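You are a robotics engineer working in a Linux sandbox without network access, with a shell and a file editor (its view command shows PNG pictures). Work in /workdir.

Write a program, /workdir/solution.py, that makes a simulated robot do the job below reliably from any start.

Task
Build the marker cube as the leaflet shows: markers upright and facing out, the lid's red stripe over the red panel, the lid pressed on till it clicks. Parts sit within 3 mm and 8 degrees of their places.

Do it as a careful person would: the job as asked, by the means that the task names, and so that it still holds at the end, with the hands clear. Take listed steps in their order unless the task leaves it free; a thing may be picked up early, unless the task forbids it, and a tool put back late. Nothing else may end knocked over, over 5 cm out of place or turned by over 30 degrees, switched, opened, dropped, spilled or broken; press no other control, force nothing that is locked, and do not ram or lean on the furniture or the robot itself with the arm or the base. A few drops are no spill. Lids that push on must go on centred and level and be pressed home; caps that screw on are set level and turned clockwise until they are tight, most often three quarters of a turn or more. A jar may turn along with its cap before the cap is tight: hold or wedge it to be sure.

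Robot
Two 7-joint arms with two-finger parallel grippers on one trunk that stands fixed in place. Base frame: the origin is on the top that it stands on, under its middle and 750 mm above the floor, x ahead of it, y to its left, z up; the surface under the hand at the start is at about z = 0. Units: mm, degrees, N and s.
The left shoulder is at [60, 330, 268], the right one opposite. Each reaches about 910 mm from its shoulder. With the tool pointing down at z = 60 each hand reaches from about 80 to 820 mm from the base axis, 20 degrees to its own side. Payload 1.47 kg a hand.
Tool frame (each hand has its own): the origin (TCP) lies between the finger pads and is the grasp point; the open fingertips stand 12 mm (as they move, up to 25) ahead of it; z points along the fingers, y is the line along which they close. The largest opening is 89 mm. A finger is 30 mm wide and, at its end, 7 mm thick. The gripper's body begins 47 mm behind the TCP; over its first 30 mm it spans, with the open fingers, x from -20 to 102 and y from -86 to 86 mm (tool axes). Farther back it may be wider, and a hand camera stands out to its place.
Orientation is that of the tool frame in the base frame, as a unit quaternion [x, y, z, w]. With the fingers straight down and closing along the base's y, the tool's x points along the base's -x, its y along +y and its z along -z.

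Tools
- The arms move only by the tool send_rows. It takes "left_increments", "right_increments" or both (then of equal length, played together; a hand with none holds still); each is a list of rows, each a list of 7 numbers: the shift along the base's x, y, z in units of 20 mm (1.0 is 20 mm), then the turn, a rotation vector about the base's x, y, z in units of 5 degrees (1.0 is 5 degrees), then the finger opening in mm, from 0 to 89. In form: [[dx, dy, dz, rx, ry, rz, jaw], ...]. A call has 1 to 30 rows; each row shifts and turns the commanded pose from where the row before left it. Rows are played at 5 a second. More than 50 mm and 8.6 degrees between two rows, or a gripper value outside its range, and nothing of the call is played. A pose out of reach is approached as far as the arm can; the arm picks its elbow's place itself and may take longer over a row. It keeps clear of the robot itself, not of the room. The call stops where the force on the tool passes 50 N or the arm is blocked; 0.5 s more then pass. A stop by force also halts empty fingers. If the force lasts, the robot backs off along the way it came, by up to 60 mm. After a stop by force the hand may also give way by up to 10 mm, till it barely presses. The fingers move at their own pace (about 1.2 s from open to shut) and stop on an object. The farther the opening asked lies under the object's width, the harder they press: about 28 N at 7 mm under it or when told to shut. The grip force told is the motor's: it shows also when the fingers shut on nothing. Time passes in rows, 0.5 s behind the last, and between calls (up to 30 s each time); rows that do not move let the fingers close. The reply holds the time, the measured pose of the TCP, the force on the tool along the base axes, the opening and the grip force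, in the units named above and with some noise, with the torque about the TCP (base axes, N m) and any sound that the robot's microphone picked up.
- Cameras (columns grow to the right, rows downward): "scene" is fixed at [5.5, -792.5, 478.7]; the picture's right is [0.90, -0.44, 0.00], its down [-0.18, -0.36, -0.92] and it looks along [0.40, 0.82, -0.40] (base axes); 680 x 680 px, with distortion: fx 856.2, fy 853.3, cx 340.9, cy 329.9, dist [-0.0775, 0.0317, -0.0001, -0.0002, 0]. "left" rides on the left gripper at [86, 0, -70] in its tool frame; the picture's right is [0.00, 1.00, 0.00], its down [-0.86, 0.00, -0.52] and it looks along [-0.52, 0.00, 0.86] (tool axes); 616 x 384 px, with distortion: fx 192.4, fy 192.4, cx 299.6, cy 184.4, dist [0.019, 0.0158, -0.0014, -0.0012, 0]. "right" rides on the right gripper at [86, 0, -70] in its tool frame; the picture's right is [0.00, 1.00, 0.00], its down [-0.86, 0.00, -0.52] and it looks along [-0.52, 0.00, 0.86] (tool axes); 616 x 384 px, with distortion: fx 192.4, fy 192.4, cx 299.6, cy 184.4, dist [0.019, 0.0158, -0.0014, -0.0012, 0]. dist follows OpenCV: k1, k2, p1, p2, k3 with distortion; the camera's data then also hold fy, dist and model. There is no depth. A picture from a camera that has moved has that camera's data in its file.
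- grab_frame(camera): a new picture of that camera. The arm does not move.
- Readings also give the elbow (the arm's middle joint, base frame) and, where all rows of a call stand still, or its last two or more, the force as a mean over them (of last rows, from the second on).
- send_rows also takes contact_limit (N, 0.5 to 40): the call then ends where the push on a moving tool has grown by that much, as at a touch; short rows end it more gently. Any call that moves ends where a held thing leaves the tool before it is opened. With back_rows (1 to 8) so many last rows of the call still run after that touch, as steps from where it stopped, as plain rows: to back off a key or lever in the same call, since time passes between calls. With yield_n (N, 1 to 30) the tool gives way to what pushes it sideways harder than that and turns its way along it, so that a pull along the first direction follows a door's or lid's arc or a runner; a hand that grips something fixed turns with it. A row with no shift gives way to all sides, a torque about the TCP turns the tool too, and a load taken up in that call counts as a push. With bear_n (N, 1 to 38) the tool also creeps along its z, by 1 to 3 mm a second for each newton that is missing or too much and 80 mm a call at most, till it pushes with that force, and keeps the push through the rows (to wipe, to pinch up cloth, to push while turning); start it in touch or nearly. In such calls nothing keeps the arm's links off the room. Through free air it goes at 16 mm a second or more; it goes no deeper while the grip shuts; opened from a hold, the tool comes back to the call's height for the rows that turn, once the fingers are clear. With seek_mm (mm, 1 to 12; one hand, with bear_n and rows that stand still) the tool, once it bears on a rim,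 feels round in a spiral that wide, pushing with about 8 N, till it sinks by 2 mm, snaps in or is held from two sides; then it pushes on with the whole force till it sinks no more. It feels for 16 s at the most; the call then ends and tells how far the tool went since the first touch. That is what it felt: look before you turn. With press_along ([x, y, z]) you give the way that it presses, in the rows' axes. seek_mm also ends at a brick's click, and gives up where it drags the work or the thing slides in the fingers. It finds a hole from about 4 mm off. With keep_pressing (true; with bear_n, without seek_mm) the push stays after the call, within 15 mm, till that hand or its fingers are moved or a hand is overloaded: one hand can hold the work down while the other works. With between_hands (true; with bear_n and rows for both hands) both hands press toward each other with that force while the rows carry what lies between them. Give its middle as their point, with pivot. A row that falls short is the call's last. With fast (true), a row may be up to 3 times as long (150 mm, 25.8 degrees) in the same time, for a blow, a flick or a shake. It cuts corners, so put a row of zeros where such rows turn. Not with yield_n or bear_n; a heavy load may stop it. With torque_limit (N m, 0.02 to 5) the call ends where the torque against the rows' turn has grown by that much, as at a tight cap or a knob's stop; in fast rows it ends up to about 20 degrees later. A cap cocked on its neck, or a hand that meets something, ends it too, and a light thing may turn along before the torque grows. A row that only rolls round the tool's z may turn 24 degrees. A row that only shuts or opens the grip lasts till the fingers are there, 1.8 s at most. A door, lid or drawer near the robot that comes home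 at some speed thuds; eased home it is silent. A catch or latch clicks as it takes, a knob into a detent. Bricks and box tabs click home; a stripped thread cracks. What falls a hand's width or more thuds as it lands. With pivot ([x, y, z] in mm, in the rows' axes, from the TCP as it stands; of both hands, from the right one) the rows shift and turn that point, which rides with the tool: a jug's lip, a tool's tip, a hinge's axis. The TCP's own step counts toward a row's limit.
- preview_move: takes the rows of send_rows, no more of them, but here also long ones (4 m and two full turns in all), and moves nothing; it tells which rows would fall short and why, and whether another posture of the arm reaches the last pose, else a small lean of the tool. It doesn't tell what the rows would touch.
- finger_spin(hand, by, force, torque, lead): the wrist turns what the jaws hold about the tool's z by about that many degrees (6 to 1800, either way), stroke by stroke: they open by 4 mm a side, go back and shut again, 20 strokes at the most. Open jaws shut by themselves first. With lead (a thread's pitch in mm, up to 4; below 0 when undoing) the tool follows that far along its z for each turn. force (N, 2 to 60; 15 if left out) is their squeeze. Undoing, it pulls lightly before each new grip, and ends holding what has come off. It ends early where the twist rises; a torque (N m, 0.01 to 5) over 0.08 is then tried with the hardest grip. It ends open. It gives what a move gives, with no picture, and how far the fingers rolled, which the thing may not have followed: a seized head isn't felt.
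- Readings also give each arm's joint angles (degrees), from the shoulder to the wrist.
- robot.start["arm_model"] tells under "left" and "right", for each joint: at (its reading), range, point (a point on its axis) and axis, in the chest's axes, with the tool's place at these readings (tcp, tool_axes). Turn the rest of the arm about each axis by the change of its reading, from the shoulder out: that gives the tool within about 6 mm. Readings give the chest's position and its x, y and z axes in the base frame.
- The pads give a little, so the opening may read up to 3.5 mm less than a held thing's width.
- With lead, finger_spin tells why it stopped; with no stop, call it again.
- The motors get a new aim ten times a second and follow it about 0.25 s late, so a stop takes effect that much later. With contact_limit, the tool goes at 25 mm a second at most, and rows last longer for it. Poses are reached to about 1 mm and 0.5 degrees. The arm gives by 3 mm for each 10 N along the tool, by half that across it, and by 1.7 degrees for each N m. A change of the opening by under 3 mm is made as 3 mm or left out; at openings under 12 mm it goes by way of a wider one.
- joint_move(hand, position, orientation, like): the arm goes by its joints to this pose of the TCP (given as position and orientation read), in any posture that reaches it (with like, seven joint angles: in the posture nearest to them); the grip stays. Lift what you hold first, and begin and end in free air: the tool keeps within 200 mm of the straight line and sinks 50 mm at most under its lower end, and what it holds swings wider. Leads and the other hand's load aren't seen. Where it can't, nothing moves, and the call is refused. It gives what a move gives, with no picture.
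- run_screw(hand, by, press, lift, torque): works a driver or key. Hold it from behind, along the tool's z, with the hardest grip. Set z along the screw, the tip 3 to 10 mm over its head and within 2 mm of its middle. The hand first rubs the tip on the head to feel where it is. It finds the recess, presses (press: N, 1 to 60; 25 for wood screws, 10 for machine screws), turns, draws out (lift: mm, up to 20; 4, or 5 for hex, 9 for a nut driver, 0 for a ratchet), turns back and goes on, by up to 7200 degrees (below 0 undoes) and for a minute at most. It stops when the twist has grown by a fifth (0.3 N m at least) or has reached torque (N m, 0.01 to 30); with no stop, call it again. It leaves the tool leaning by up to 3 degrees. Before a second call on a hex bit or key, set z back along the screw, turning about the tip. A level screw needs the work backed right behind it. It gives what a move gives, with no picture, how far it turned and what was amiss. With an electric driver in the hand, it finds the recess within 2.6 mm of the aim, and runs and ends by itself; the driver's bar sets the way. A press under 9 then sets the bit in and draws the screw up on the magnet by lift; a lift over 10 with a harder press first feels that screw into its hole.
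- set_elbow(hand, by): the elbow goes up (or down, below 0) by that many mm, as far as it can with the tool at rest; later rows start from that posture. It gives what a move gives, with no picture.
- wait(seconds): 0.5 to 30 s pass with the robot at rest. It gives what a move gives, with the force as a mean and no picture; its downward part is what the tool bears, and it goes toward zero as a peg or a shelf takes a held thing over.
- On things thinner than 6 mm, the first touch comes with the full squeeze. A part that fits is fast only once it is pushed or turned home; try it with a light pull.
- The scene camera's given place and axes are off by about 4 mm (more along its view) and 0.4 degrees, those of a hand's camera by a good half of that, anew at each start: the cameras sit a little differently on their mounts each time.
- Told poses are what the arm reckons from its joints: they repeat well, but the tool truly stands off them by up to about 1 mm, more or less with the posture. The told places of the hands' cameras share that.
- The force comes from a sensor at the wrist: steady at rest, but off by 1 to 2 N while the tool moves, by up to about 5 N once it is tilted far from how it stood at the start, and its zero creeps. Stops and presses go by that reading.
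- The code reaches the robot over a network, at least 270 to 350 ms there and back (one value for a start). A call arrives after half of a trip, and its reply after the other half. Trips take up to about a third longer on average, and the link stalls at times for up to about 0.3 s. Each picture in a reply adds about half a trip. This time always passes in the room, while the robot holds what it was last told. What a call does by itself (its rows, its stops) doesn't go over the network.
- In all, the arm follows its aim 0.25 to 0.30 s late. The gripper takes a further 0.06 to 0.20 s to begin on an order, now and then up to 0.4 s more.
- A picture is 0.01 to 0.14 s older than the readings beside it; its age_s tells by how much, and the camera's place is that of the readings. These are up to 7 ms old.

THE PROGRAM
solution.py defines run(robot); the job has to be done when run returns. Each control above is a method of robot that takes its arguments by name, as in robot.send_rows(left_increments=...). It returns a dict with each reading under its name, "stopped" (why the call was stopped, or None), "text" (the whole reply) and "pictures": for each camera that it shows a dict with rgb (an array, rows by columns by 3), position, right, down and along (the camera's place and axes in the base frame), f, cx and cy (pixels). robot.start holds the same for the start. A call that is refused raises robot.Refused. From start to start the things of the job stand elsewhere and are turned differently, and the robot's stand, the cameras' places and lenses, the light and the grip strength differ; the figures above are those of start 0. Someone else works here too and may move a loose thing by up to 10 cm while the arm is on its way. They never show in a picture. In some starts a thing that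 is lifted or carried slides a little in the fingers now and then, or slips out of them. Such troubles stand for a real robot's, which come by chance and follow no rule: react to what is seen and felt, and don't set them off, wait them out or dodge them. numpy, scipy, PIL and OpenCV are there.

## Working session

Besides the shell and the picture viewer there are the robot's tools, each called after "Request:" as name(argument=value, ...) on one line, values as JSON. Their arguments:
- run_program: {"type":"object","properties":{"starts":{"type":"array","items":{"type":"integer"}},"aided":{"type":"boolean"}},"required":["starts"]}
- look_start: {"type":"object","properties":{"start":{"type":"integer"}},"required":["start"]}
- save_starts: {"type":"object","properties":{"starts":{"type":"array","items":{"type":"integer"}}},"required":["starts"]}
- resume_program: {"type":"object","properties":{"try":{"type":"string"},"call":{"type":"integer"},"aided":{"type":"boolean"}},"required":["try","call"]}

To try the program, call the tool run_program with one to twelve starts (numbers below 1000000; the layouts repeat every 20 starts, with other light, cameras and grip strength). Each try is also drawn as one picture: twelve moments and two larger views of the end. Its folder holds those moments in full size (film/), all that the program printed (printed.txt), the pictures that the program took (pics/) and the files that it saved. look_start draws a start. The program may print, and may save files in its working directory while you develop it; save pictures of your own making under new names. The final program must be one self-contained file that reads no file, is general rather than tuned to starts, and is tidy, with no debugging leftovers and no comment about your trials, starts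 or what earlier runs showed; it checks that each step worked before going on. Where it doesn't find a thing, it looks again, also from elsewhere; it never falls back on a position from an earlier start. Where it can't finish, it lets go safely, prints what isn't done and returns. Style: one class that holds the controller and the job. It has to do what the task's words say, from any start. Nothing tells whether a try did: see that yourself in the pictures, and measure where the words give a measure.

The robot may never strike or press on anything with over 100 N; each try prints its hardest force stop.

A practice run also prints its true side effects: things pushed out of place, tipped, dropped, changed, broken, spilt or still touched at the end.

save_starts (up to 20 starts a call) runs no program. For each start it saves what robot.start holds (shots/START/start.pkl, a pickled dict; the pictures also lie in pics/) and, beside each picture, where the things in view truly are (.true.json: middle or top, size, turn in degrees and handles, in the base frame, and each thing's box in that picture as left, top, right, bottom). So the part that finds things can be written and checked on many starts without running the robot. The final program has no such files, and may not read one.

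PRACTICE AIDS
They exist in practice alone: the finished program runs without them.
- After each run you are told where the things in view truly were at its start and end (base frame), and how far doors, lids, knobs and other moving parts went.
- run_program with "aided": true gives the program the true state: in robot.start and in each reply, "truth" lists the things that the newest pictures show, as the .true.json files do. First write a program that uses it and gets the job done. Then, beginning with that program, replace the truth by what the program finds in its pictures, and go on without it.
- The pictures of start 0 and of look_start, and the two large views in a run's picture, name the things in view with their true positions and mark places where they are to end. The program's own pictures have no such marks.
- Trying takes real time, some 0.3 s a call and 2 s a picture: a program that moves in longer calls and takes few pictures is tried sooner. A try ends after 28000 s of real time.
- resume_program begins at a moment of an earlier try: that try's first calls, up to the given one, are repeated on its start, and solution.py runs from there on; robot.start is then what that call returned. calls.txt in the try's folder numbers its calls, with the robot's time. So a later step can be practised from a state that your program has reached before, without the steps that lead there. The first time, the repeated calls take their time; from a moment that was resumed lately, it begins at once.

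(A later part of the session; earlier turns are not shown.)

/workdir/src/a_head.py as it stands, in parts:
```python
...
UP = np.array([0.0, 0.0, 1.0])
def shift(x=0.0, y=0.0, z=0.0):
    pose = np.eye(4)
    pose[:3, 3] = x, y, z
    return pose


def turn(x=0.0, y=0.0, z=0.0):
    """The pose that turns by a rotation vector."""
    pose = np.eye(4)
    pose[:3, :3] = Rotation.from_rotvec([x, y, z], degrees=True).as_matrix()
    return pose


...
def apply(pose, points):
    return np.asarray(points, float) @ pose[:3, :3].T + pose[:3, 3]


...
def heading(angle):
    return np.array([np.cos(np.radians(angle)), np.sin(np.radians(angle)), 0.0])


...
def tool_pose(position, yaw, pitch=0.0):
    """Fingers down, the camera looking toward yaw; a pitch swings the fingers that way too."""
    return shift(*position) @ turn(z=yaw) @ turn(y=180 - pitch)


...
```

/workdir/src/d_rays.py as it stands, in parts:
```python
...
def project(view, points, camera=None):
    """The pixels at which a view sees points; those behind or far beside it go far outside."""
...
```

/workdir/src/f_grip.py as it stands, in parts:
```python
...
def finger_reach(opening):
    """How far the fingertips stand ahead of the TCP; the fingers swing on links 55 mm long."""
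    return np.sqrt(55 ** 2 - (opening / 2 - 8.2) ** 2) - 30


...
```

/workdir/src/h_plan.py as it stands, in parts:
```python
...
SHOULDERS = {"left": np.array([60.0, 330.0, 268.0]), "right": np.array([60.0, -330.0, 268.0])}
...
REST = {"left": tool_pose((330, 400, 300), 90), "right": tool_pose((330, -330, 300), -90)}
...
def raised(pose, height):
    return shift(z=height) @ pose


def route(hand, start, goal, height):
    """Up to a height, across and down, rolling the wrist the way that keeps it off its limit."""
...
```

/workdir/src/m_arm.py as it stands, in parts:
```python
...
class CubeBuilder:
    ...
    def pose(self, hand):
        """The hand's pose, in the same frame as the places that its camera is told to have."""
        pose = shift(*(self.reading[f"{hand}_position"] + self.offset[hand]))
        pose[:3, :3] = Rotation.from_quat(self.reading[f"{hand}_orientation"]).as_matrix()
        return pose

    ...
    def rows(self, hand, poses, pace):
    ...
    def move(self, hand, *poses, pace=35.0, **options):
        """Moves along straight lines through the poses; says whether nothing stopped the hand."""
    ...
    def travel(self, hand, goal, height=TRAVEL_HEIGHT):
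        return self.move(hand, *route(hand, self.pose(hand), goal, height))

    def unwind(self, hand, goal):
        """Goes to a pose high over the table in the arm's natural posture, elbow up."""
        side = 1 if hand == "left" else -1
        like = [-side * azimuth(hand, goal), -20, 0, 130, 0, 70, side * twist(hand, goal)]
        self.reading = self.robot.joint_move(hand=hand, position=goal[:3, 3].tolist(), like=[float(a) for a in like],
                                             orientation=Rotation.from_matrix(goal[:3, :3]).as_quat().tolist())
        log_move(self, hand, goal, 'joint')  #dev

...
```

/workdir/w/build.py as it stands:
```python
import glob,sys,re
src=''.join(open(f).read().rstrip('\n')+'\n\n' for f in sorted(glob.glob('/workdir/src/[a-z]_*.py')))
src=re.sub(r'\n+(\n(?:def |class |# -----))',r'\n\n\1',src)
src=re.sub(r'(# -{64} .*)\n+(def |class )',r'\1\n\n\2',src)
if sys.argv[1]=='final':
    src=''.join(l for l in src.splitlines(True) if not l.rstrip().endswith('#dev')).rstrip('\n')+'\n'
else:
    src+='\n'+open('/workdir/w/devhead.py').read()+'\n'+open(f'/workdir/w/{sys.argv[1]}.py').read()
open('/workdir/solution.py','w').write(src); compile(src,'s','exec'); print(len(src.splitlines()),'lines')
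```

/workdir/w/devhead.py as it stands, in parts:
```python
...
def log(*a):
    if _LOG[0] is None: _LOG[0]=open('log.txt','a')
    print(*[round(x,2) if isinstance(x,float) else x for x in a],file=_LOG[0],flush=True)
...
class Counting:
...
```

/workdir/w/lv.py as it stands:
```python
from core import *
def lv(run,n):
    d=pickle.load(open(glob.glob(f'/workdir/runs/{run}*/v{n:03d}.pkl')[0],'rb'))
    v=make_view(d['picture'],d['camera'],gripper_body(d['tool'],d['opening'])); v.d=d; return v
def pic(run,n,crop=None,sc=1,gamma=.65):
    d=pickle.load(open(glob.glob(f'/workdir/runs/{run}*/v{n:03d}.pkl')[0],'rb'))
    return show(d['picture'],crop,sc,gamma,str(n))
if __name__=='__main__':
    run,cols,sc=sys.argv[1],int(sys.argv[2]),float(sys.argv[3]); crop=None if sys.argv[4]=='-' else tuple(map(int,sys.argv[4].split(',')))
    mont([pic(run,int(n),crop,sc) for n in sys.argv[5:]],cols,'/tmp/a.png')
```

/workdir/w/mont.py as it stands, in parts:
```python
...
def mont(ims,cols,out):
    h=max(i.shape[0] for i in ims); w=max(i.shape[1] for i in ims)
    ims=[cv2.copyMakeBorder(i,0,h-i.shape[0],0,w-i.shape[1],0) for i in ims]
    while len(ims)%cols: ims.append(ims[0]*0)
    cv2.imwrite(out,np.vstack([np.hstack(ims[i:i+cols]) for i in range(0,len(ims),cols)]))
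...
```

```bash
cd /workdir; cat > w/sl.sh <<'E'
#!/bin/bash
# short log
sed -E "s/ F \[[^]]*\]//; s/  +/ /g; s/; the comm.*//; s/\{'contact_limit': ([0-9.]+)\}/c\1/; s/stopped in row [0-9]+ \([a-z ]*\): the force on the tool changed by as much as was asked/TOUCH/; s/, /,/g" "$@"
E
chmod +x w/sl.sh; w/sl.sh runs/010_start8/log.txt | grep -v view | sed -E 's/ o [0-9.]+ [-0-9.]+//' | python -c "
import sys,re,numpy as np
for l in sys.stdin:
    m=re.search(r' e \[([^]]*)\]',l)
    if m:
        e=np.abs(np.array(m[1].split(),float)); l=l.replace(m[0],'' if e.max()<2 else m[0])
    print(l.rstrip()[:150])
" | head -75;  cd w; python lv.py 010 3 1 - 1 2 3 4 5 6
```

```text
 mv1 l t1 [378.5 266. 340. ] y0 J [66,-41,-37,125,-24,90,-143]
 mv2 r t2 [379.8 -95.9 340.1] y0 J [50,-16,-11,115,-3,81,-141]
==== 330 120 1
 mv3 l t5 [330.2 399.9 299.9] y-270 J [-13,-40,-1,139,-1,80,-104] joint
 mv4 r t7 [ 329.4 -330.2 299.6] y-90 J [1,-42,-1,141,-1,81,-89] joint
 mv5 l t9 [299.6 450.2 160. ] y90 J [-16,-38,-10,161,-8,56,-110]
 mv6 l t15 [331.2 123.4 181.5] y-90 J [-36,-53,62,143,47,75,88]
 mv7 l t17 [330. 126. 180.2] y-90 J [-30,-38,39,160,74,75,55]
[-53.1,228.0,523.9]
 mv8 r t20 [330. -23.7 304.2] y-180 J [-16,-26,54,118,21,79,30]
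 mv9 r t22 [330.9 -24. 303.6] y-180 J [0,-36,26,145,65,65,-5]
[-75.0,-306.9,531.9]
 mv10 r t27 [278.8 32.7 246.8] y-180 J [6,-36,38,151,78,52,-5] c8
 mv12 r t33 [329.6 83.4 198.1] y-180 J [3,-10,47,140,80,34,-14] c6
[41.1,-293.0,563.0]
 mv15 l t38 [329.7 166.8 222.6] y-90 J [-34,-42,30,156,63,85,57] c6
 mv16 l t43 [329.7 400.1 299.1] y90 J [-8,-40,-5,140,-3,80,-101]
 mv17 r t47 [ 329.8 -329.6 299.8] y-90 J [-10,-42,7,140,5,82,-95]
==== 330 120 0
 mv18 l t48 [329.9 399.6 300. ] y-270 J [-12,-40,-2,139,-1,81,-104] joint
 mv19 r t50 [ 329.9 -329.8 300. ] y-90 J [1,-42,-1,140,-1,81,-89] joint
 mv20 l t54 [299.6 449.8 159.4] y-160 J [-42,-38,15,161,11,57,-16]
 mv21 l t58 [329.2 123.5 179.9] y90 J [5,-26,31,147,15,57,-65]
 mv22 l t60 [330.3 125.1 180.1] y-270 J [17,-29,-2,162,59,52,-115]
[-32.8,359.2,549.0]
 mv23 r t63 [329.7 -24. 302.7] y-180 J [-17,-26,54,118,21,79,30]
 mv24 r t65 [330.8 -23.2 303.9] y-180 J [1,-36,25,144,64,64,-4]
[-72.0,-310.1,534.1]
 mv25 r t70 [280.4 33. 246.1] y-180 J [6,-36,38,151,78,52,-5] c8
 mv27 r t76 [329.2 82.9 198.1] y-180 J [3,-10,47,141,80,34,-14] c6
[39.9,-292.9,563.0]
 mv30 l t80 [330.6 167.5 223.3] y-270 J [10,-37,-7,159,47,63,-110] c6
 mv31 l t83 [329.2 398.9 300.6] y-270 J [-9,-40,-4,139,-2,81,-101]
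 mv32 r t87 [ 331.9 -329.5 299.6] y-90 J [-10,-42,7,140,5,82,-95]
==== 330 0 1
 mv33 l t88 [330. 399.5 300.4] y-270 J [-12,-40,-2,139,-1,81,-103] joint
 mv34 r t89 [ 330.1 -330.1 299.7] y-90 J [1,-42,-1,140,-1,81,-89] joint
 mv35 l t91 [299.9 449.7 158.8] y90 J [-17,-38,-10,161,-7,56,-111]
 mv36 l t98 [329.7 3.9 181.5] y-90 J [-41,-49,77,127,49,75,103]
 mv37 l t100 [331.1 5.6 181.3] y-90 J [-26,-35,58,151,89,63,66]
[-52.0,227.1,524.0]
 mv38 r t103 [ 329.9 -142.7 303.4] y-180 J [-15,-40,37,131,23,83,12]
 mv39 r t105 [ 330.8 -143.1 303.4] y-180 J [-8,-42,10,149,53,79,-14]
[-93.0,-300.1,522.0]
 mv40 r t110 [279.8 -87.3 246.9] y-180 J [-1,-51,21,162,65,71,-12] c8
 mv41 r t115 [330.4 -36.9 197.3] y-180 J [0,-27,31,154,76,53,-21] c6
[-34.0,-301.9,549.0]
 mv42 l t118 [329.1 46.3 222.2] y-90 J [-23,-41,45,153,79,73,69] c6
 mv43 l t124 [329.4 399.2 299.1] y90 J [-9,-40,-4,140,-2,80,-102]
 mv44 r t128 [ 330.9 -329.8 299.5] y-90 J [-7,-42,5,140,3,81,-94]
==== 330 0 0
 mv45 l t130 [329.7 400.2 300.1] y90 J [-13,-40,-2,139,-1,80,-104] joint
 mv46 r t131 [ 329.8 -329.9 299.8] y-90 J [1,-42,-1,140,-1,81,-89] joint
 mv47 l t135 [300.8 449.8 159.6] y-160 J [-42,-38,16,161,12,57,-16]
 mv48 l t139 [329.9 4. 180.1] y90 J [2,-8,47,131,8,55,-46]
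 mv49 l t141 [330.4 4.6 180.2] y-270 J [19,-18,20,152,77,40,-112]
[14.1,327.1,562.1]
 mv50 r t144 [ 330.2 -143.9 303.4] y-180 J [-16,-40,37,131,22,83,12]
 mv51 r t146 [ 330.4 -143.6 304. ] y-180 J [-8,-42,10,149,53,79,-14]
[-93.0,-298.9,521.0]
 mv52 r t151 [279.4 -86.6 246.3] y-180 J [0,-51,20,162,65,70,-12] c8
 mv53 r t157 [330.4 -37.5 197.4] y-180 J [-1,-27,31,154,75,54,-21] c6
[-35.1,-301.0,549.0]
 mv54 l t160 [329.6 47.6 222.6] y-270 J [14,-29,15,154,67,51,-105] c6
 mv55 l t163 [329.5 398.9 299.5] y-270 J [-14,-40,0,139,0,81,-104]
 mv56 r t167 [ 331. -330.4 299.2] y-90 J [-7,-42,5,140,4,81,-94]
==== 330 -120 1
 mv57 l t168 [330. 399.7 300.5] y-270 J [-14,-40,0,139,0,81,-104] joint
 mv58 r t170 [ 330. -330.2 300.3] y-90 J [1,-42,-1,140,-1,82,-89] joint
 mv59 l t171 [300.1 450. 159. ] y90 J [-18,-37,-9,161,-6,56,-112]
 mv60 l t178 [ 330. -115.1 180.6] y-90 J [-55,-47,95,106,49,76,116]
 mv61 l t180 [ 329.6 -115.3 180.1] y-90 J [-38,-25,86,136,94,48,73]
[-3.0,212.9,534.1]
 mv62 r t183 [ 330.4 -262.5 303.6] y-180 J [-19,-45,23,138,16,84,-4]
 mv63 r t185 [ 330. -263.3 303.5] y-180 J [-17,-36,-4,144,40,90,-26]
```

View /tmp/a.png

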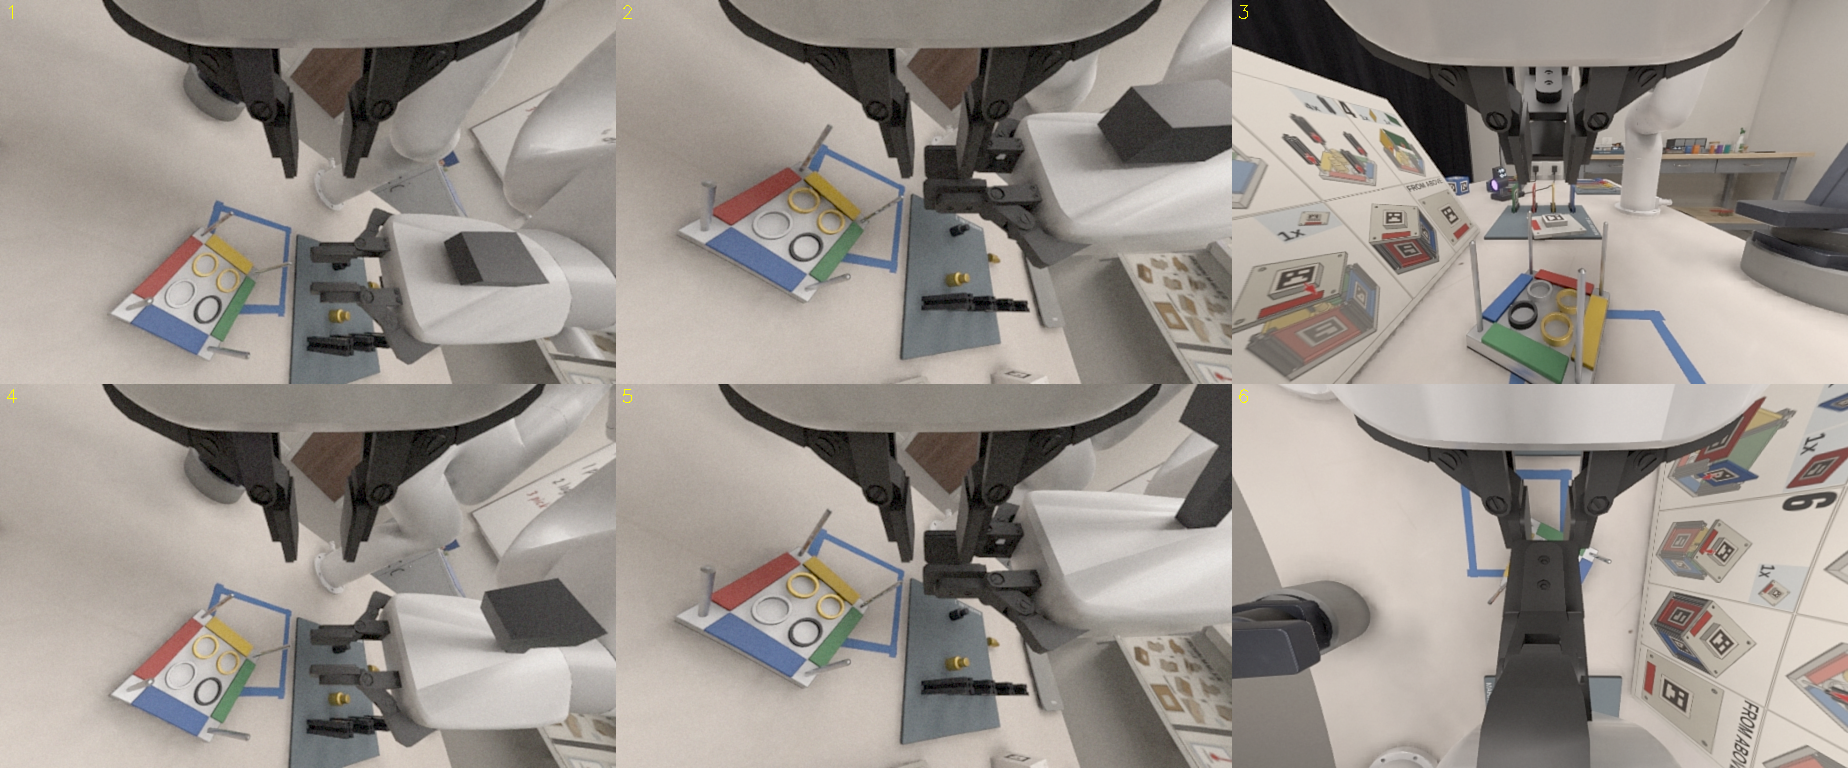

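```bash
cd /workdir; python - <<'E'
import re,numpy as np
for run in ('010_start8','007_start1'):
    J={'l':[],'r':[]}
    for l in open(f'runs/{run}/log.txt'):
        m=re.match(r'  mv(\d+) (\w) .* e \[([^]]*)\].*J (\[[^]]*\])',l)
        if m:
            J[m[2]].append(eval(m[4])); e=np.abs(np.array(m[3].split(),float))
            if run[:3]=='010' and (e.max()>2.5 or 'stopped' in l): print(l[:200])
    for h in J: a=np.array(J[h]); print(run,h,a.min(0),a.max(0),a[::8,2].tolist())
E
cd w; python - <<'E'
from lv import *
# gripper geometry check: draw boxes of the left gripper in right-camera views
def boxes(op):
    tip,inner=finger_reach(op),op/2
    S=[((0,0,-100),(48,100,106)),((86,0,-70),(30,30,30)),((-32,0,-115),(28,30,50)),((0,0,-200),(80,80,94))]
    for s in (-1,1): S+=[((0,s*(inner+3.5),tip-10),(30,7,20)),((0,s*(inner+7),tip-30),(30,14,34)),((0,s*(inner+22),tip-55),(30,34,36)),((0,s*60,-62),(24,40,30))]
    return S
def draw(v,pose,op,sc=2):
    im=cv2.resize((255*(v.rgb[:,:,::-1]/255.)**.6).astype(np.uint8),None,fx=sc,fy=sc,interpolation=cv2.INTER_CUBIC)
    for c,sz in boxes(op):
        C=np.array(list(product((-1,1),repeat=3))); px=project(v,apply(pose,np.array(c)+C*np.array(sz)/2))*sc
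        for i in range(8):
            for j in range(i):
                if abs(C[i]-C[j]).sum()==2 and px[i,0]>-900 and px[j,0]>-900: cv2.line(im,tuple(px[i].astype(int).tolist()),tuple(px[j].astype(int).tolist()),(0,255,0),1)
    return im[::-1,::-1]
L=lv('009',15).d['tool']; 
ims=[draw(lv('009',14),L,22)[200:600,200:900],draw(lv('009',16),L,22)[100:600,0:700],draw(lv('010',1),lv('010',3).d['tool'],22)[250:768,532:1232],draw(lv('010',4),lv('010',6).d['tool'],22)[250:768,532:1232]]
mont(ims,2,'/tmp/a.png')
E
```

```text
010_start8 l [-138  -65  -37  106  -29    3 -143] [ 66  55 144 167  98  91 116] [-37, 15, 58, 0, 15, 57, -7]
010_start8 r [ -19  -80  -11  115   -3   34 -141] [ 50 -10  54 172  85  94  30] [-11, 54, 21, 5, 23, 23, 10]
007_start1 l [ -26  -60  -33  110  -24   30 -139] [ 61  22  91 177  43  82 122] [-22, -6, 22, 35, -2, 34, 35, -9, 52, 60, 24, 91]
007_start1 r [ -79  -74  -25  127  -15   34 -138] [ 62  -4  84 180  65  92  86] [-25, 52, 70, 22, 13, 84, 56, 72, 48]
```

View /tmp/a.png

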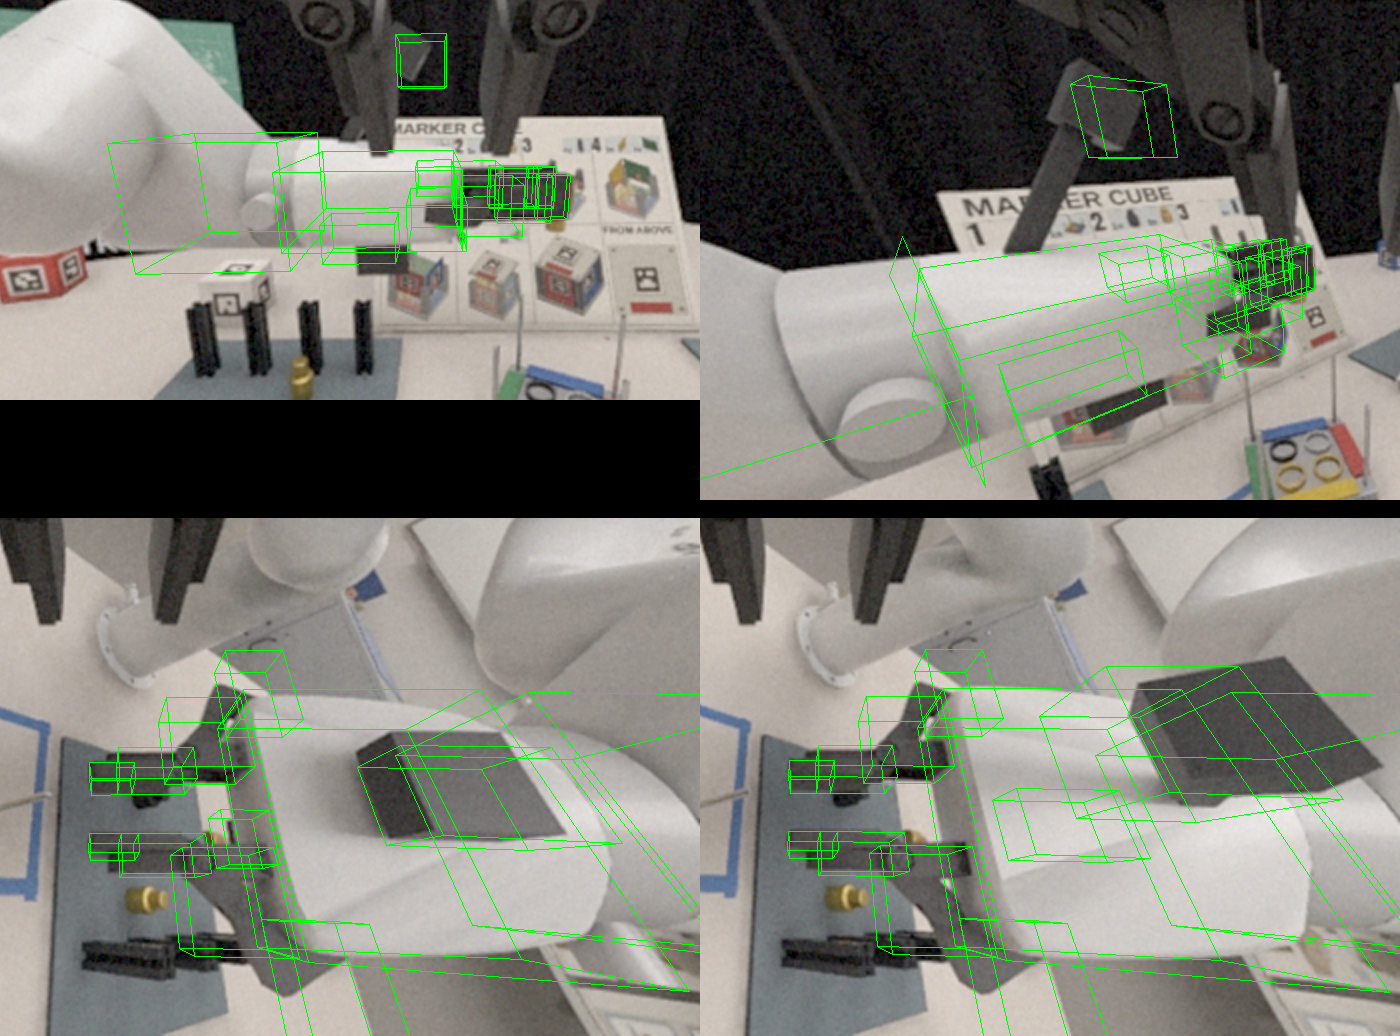

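```bash
cd /workdir
cd w; python lv.py 007 5 1.7 190,90,420,384 73 75 76 77 79 103 104 106 113 115
```

```text
(no output)
```

View /tmp/a.png

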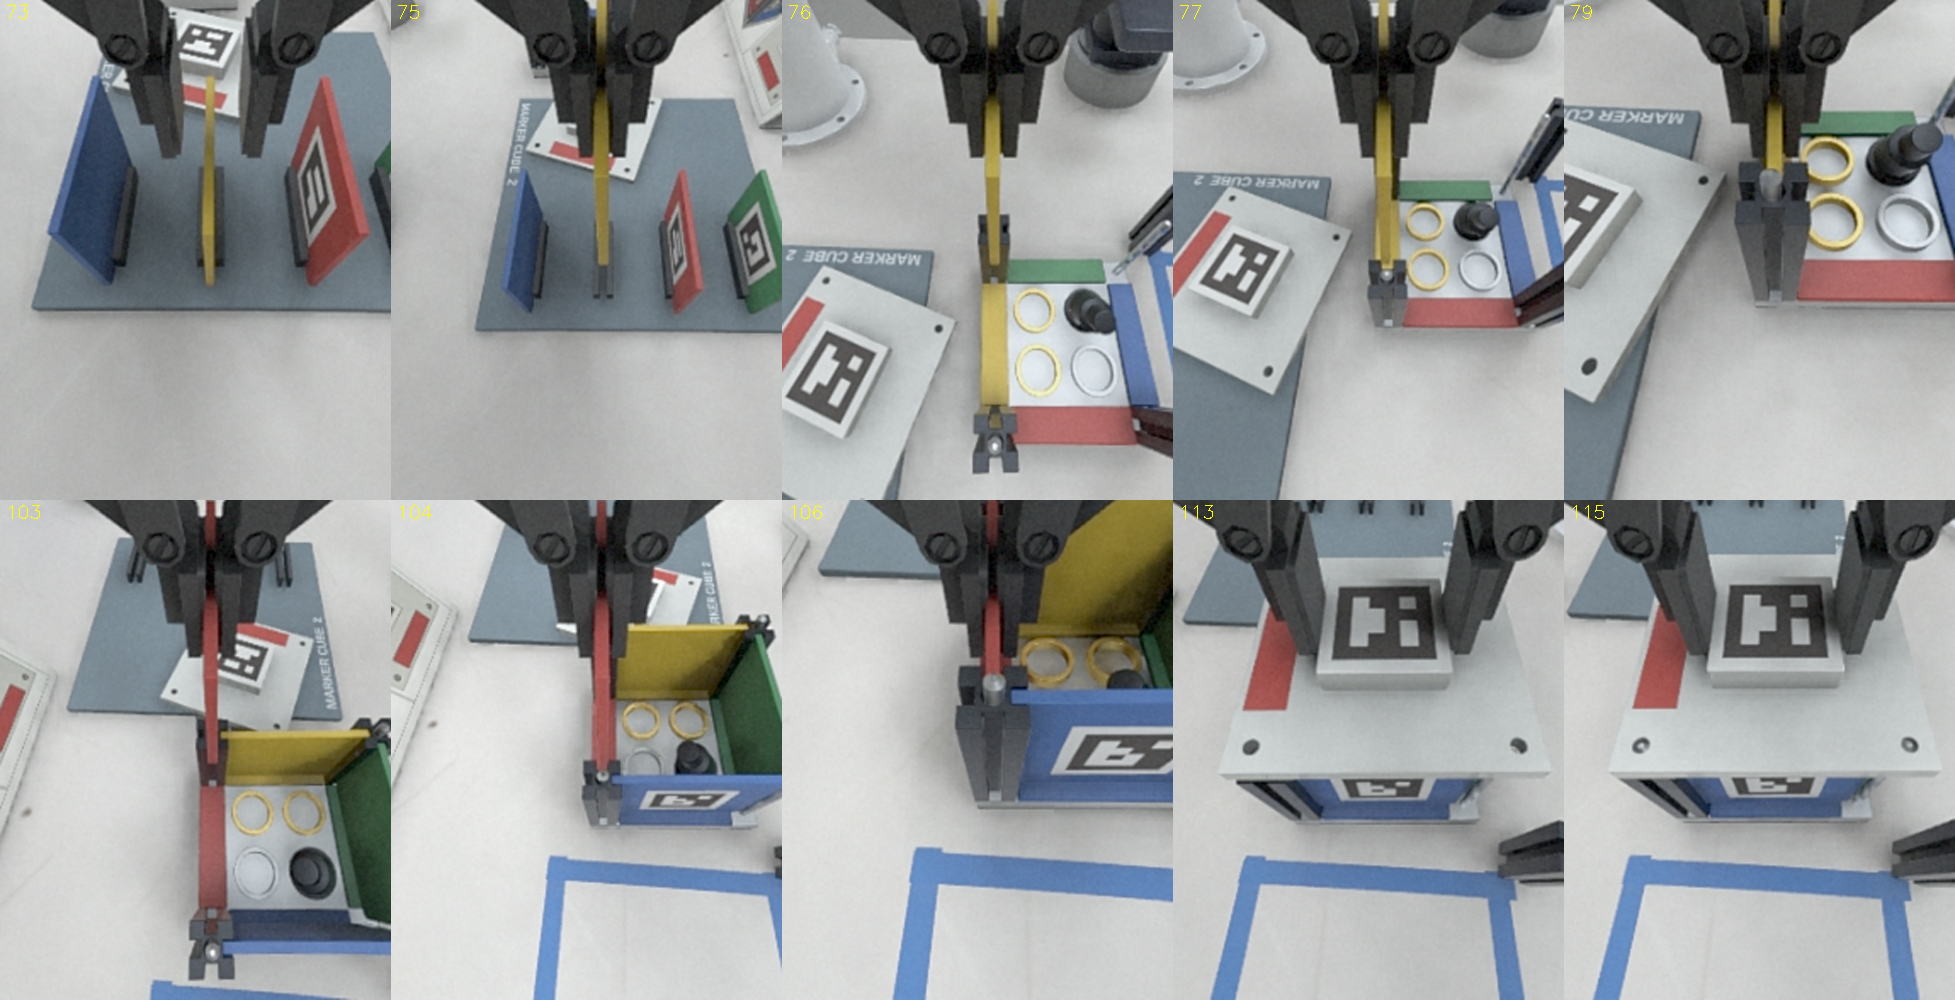

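```bash
cd /workdir; cat > w/x5.py <<'E'
def run(robot):
    s=CubeBuilder(Counting(robot)); h='left'
    p=s.pose(h); s.move(h,raised(p,340-p[2,3]))
    az=65
    R=tool_pose(SHOULDERS[h]*[1,1,0]+280*heading(az)+300*UP,az+180)
    s.unwind(h,REST[h])
    for r in (190,165,150,125):
      for tau in (-90,0,90):
        s.unwind(h,R); s.jaw[h]=28.
        g=tool_pose(SHOULDERS[h]*[1,1,0]+r*heading(az)+60*UP,az+180+tau)
        log('====',r,tau)
        s.travel(h,raised(g,100))
        rows=s.rows(h,[g],35); pv=robot.preview_move(left_increments=rows); log(pv['text'][:200].replace('\n','|'))
        s.move(h,raised(g,30),contact_limit=10); s.move(h,g,contact_limit=10); log('elbow',apply(turn(z=-az),s.reading['left_elbow']-SHOULDERS[h]))
        s.move(h,raised(g,240))
E
python w/build.py x5
```

```text
699 lines
```

Request:
run_program(starts=[2], aided=true)

```text
start 2: the program ran to its end; ended at 164 s after 74 calls; force stops 0; side effects: none; picture: runs/011_start2/film.png
truly, at the start (base frame, mm): cube base middle [364.0, -50.0, 51.0], turned 86.0 degrees; brass weight middle [437.0, 236.0, 28.0], turned 65.0 degrees; brass weight middle [327.0, 284.0, 28.0], turned -31.0 degrees; steel weight middle [207.0, 122.0, 28.0], turned -75.0 degrees; corner post middle [376.0, 311.0, 48.0], turned -87.0 degrees; corner post middle [379.0, 255.0, 48.0], turned -87.0 degrees; corner post middle [381.0, 199.0, 48.0], turned -87.0 degrees; corner post middle [384.0, 143.0, 48.0], turned -87.0 degrees; red marker panel middle [370.0, -408.0, 45.0], turned -90.0 degrees; blue marker panel middle [260.0, -408.0, 45.0], turned -90.0 degrees; green marker panel middle [425.0, -408.0, 45.0], turned -90.0 degrees; yellow marker panel middle [315.0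, -408.0, 45.0], turned -90.0 degrees; cube lid middle [333.0, -223.0, 19.0], turned 83.0 degrees; leaflet middle [575.0, -50.0, 133.0], turned -90.0 degrees; kitting board middle [340.0, -340.0, 11.0], turned -90.0 degrees; kitting board middle [320.0, 224.0, 10.0], turned -87.0 degrees
truly, at the end (base frame, mm): cube base middle [364.0, -50.0, 51.0], turned 86.0 degrees; brass weight middle [437.0, 236.0, 28.0], turned 65.0 degrees; brass weight middle [327.0, 284.0, 28.0], turned -31.0 degrees; steel weight middle [207.0, 122.0, 28.0], turned -75.0 degrees; corner post middle [376.0, 311.0, 48.0], turned -87.0 degrees; corner post middle [379.0, 255.0, 48.0], turned -87.0 degrees; corner post middle [381.0, 199.0, 48.0], turned -87.0 degrees; corner post middle [384.0, 143.0, 48.0], turned -87.0 degrees; red marker panel middle [370.0, -408.0, 45.0], turned -90.0 degrees; blue marker panel middle [260.0, -408.0, 45.0], turned -90.0 degrees; green marker panel middle [425.0, -408.0, 45.0], turned -90.0 degrees; yellow marker panel middle [315.0, -408.0, 45.0], turned -90.0 degrees; cube lid middle [333.0, -223.0, 19.0], turned 83.0 degrees; kitting board middle [340.0, -340.0, 11.0], turned -90.0 degrees; leaflet middle [575.0, -50.0, 133.0], turned -90.0 degrees; kitting board middle [320.0, 224.0, 10.0], turned -87.0 degrees
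```

```bash
cd /workdir; w/sl.sh runs/011_start2/log.txt | grep -v joint | sed -E 's/ o [0-9.]+ [-0-9.]+//; s/mv[0-9]+ l t[0-9]+ \[[^]]*\] y[-0-9]+//' | cut -c1-110 | awk 'NR>1' | awk '/====/{printf "\n"} {printf "%s |",$0}' | cut -c1-520
```

```text
==== 190 -90 |  e [ 0.9 -0.4 0.9 0.1 -0.4 -0.3] J [-46,-65,-18,172,-17,73,-75]  |every row is in reach |  e [-0.1 0.3 -0.6 0. 0.2 -0.2] J [-50,-56,-23,180,-24,55,-74] c10  |  e [-0.4 0.3 0.5 0. 0.1 0.3] J [-37,-54,-46,181,-47,53,-61] c10  |elbow [-172.24 132.52 202.9 ] |  e [ 0.5 -0.2 0.2 0.2 -0.2 -0.1] J [-26,-66,-20,147,-19,97,-62]  |
==== 190 0 |  e [ 0.3 -0.7 0.2 0.3 -0.1 -0.1] J [-66,-63,1,172,1,70,-1]  |every row is in reach |  e [-0.4 0.4 0.4 -0.4 0. -0.1] J [-66,-53,1,181,1,53,-1] c10  |  e [ 0. 0.3 0.1 0.1 -0.1 -0.1] J [-36,-54,-48,181,-48,54,30] c10  |elbow [-172.01 139.36 199. ] |  e [ 0.2 -1.2 0.2 0.3 0. -0.1] J [-24,-67,-21,147,-19,97,29]  |
==== 190 90 |  e [-0.8 -0.2 -0.8 0. 0.2 0.2] J [-85,-65,20,172,19,73,73]  |every row is in reach |  e [ 0.3 -0.2 0.5 0. 0.2 0. ] J [-81,-56,25,180,25,56,74] c10  |  e [ 0. 0.8 0.1 -0.1 -0.1 0. ] J [-38,-53,-45,181,-46,52,118] c10  |elbow [-170.28 129.02 206.9 ] |  e [ 0.6 -1. 0.3 0.1 -0.1 -0.4] J [-27,-66,-20,147,-18,97,117]  |
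==== 165 -90 |  e [ 1.4 -0.2 -1. -0.2 -0.4 -0.1] J [-47,-74,-18,174,-17,79,-74]  |every row is in reach |  e [-0.8 -0.4 0.9 -0.2 0.2 0. ] J [-29,-85,-53,181,-53,85,-53] c10  |  e [ 0.1 1.4 -0.1 -0.1 0. 0. ] J [-18,-116,-81,181,-81,116,-42] c10  |elbow [-144.57 231.71 -119. ] |  e [-0. -0.5 -0.4 0.1 0.1 0. ] J [8,-84,-26,146,-29,114,-33]  |
==== 165 0 |  e [-0.3 0.3 1. -0.2 0.1 -0.4] J [-66,-71,0,175,0,77,-1]  |every row is in reach |  e [ 0.6 -1. 0.2 -0. -0.2 0.3] J [-27,-87,-55,181,-55,87,39] c10  |  e [-0.4 0.3 0. 0. 0.2 -0.2] J [-18,-116,-81,181,-81,116,48] c10  |elbow [-145.96 229.96 -119.9 ] |  e [-0.1 1.3 -0.7 0. 0.2 -0.2] J [8,-84,-27,146,-29,114,57]  |
==== 165 90 |  e [-0.6 0.6 0.7 0. 0.1 0. ] J [-85,-75,19,174,19,80,72]  |every row is in reach |  e [ 0.2 -0.8 -0.4 0.1 -0.1 0.2] J [-28,-88,-55,181,-55,87,128] c10  |  e [ 0.2 0.3 0.2 0.1 -0.1 0.2] J [-19,-115,-81,181,-81,115,138] c10  |elbow [-148.5 228.55 -118.1 ] |  e [-0.6 0.2 0.3 -0.1 0. -0.4] J [5,-83,-26,146,-28,113,144]  |
==== 150 -90 |  e [ 0.5 -0.8 1.1 0.1 -0.1 -0.1] J [-46,-81,-17,176,-17,85,-72]  |  e [ 0.4 0.2 0. -0. -0.2 0. ] J [-18,-113,-65,181,-64,112,-42] c10  |  e [ 0.8 1.1 25.2 0.1 -0.2 0. ] J [-18,-116,-68,181,-67,115,-41] c10  |elbow [-148.2 233.11 -111.1 ] |  e [ 0.2 0.1 -1.1 -0.3 0.5 0. ] J [3,-84,-24,148,-26,114,-36]  |
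==== 150 0 |  e [ 0.7 -0.9 1. -0.2 0. -0. ] J [-66,-78,1,176,1,82,-1]  |left hand would fall short: row 2,3 (row 2: the arm would meet the robot's body; short by 34.0 mm and 0.0 degr |  e [-0.6 -1. 38.8 -0.2 0. -0. ] J [-81,-81,19,181,19,80,-16] c10  |  e [-0.5 -0.2 67.8 -0.1 0.1 -0. ] J [-83,-82,22,181,22,81,-19] c10  |elbow [-263.31 -107.34 89. ] |  e [ 0. -0.8 -1.3 0.2 -0. -0. ] J [-92,-72,12,151,12,100,-21]  |
==== 150 90 |  e [-0.4 0.4 0.4 0. 0.1 0. ] J [-85,-81,18,176,18,85,72]  |left hand would fall short: row 2,3 (row 2: the arm would meet the robot's body; short by 34.0 mm and 0.0 degr |  e [ 0.1 0.1 38.3 -0.1 0.1 -0.1] J [-82,-81,21,181,21,80,73] c10  |  e [ 0.1 -0. 68.3 -0.1 0.1 -0.1] J [-82,-81,21,181,21,80,73] c10  |elbow [-264.36 -100.1 92. ] |  e [-0.7 -0.4 0.2 0.2 -0.2 -0.1] J [-91,-72,11,151,11,100,70]  |
==== 125 -90 |  e [ 3.4 7. 7.2 0.1 -0.2 4.8] J [-46,-88,-16,176,-16,91,-68]  |left hand would fall short: row 2,3,4 (row 2: the arm would meet the robot's body; short by 12.0 mm and 1.0 de |  e [ 2.6 6. 60.9 -0. -0.2 3.9] J [-2,-115,-42,174,-44,119,-28] c10  |  e [ 2.6 6.1 91. -0. -0.2 4. ] J [-2,-115,-42,174,-44,119,-28] c10  |elbow [-97.9 266.5 -88. ] |  e [ 2.2 4.5 -116.9 0.2 -0.2 3.1] J [-2,-106,-34,169,-36,115,-31]  |
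==== 125 0 |  e [ 1.9 4.6 4.3 -0.2 -0.4 -0. ] J [-56,-87,-9,177,-8,90,9]  |left hand would fall short: row 1,2,3 (row 1: the arm would meet the robot's body; short by 13.0 mm and 0.0 de |  e [ 1.3 3.8 62.4 -0.2 -0.3 -0. ] J [-56,-89,-9,179,-9,89,9] c10  |  e [ 2.1 2.7 83.3 -0.2 -0.3 -0. ] J [-56,-90,-9,181,-9,89,9] c10  |elbow [-287.94 52.2 53.2 ] |  e [ 2.2 2.8 -155.3 -0.2 -0.3 -0. ] J [-56,-90,-9,181,-9,89,9]  |
==== 125 90 |  e [ 2.4 5.9 5.1 0.4 0. -3.8] J [-89,-90,20,176,20,94,63]  |left hand would fall short: row 1,2,3,4 (row 1: the arm would meet the robot's body; short by 25.0 mm and 1.0  |  e [ 2.6 6.1 74.1 0.2 0.1 -4. ] J [-89,-90,20,176,20,93,63] c10  |  e [ 2.5 6. 104.1 0.2 0.1 -4. ] J [-89,-90,20,176,20,94,63] c10  |elbow [-260.92 -136.12 48. ] |  e [ 1.4 4.6 -108.6 0.3 -0.4 -3.2] J [-91,-88,17,172,17,96,63]  |
```

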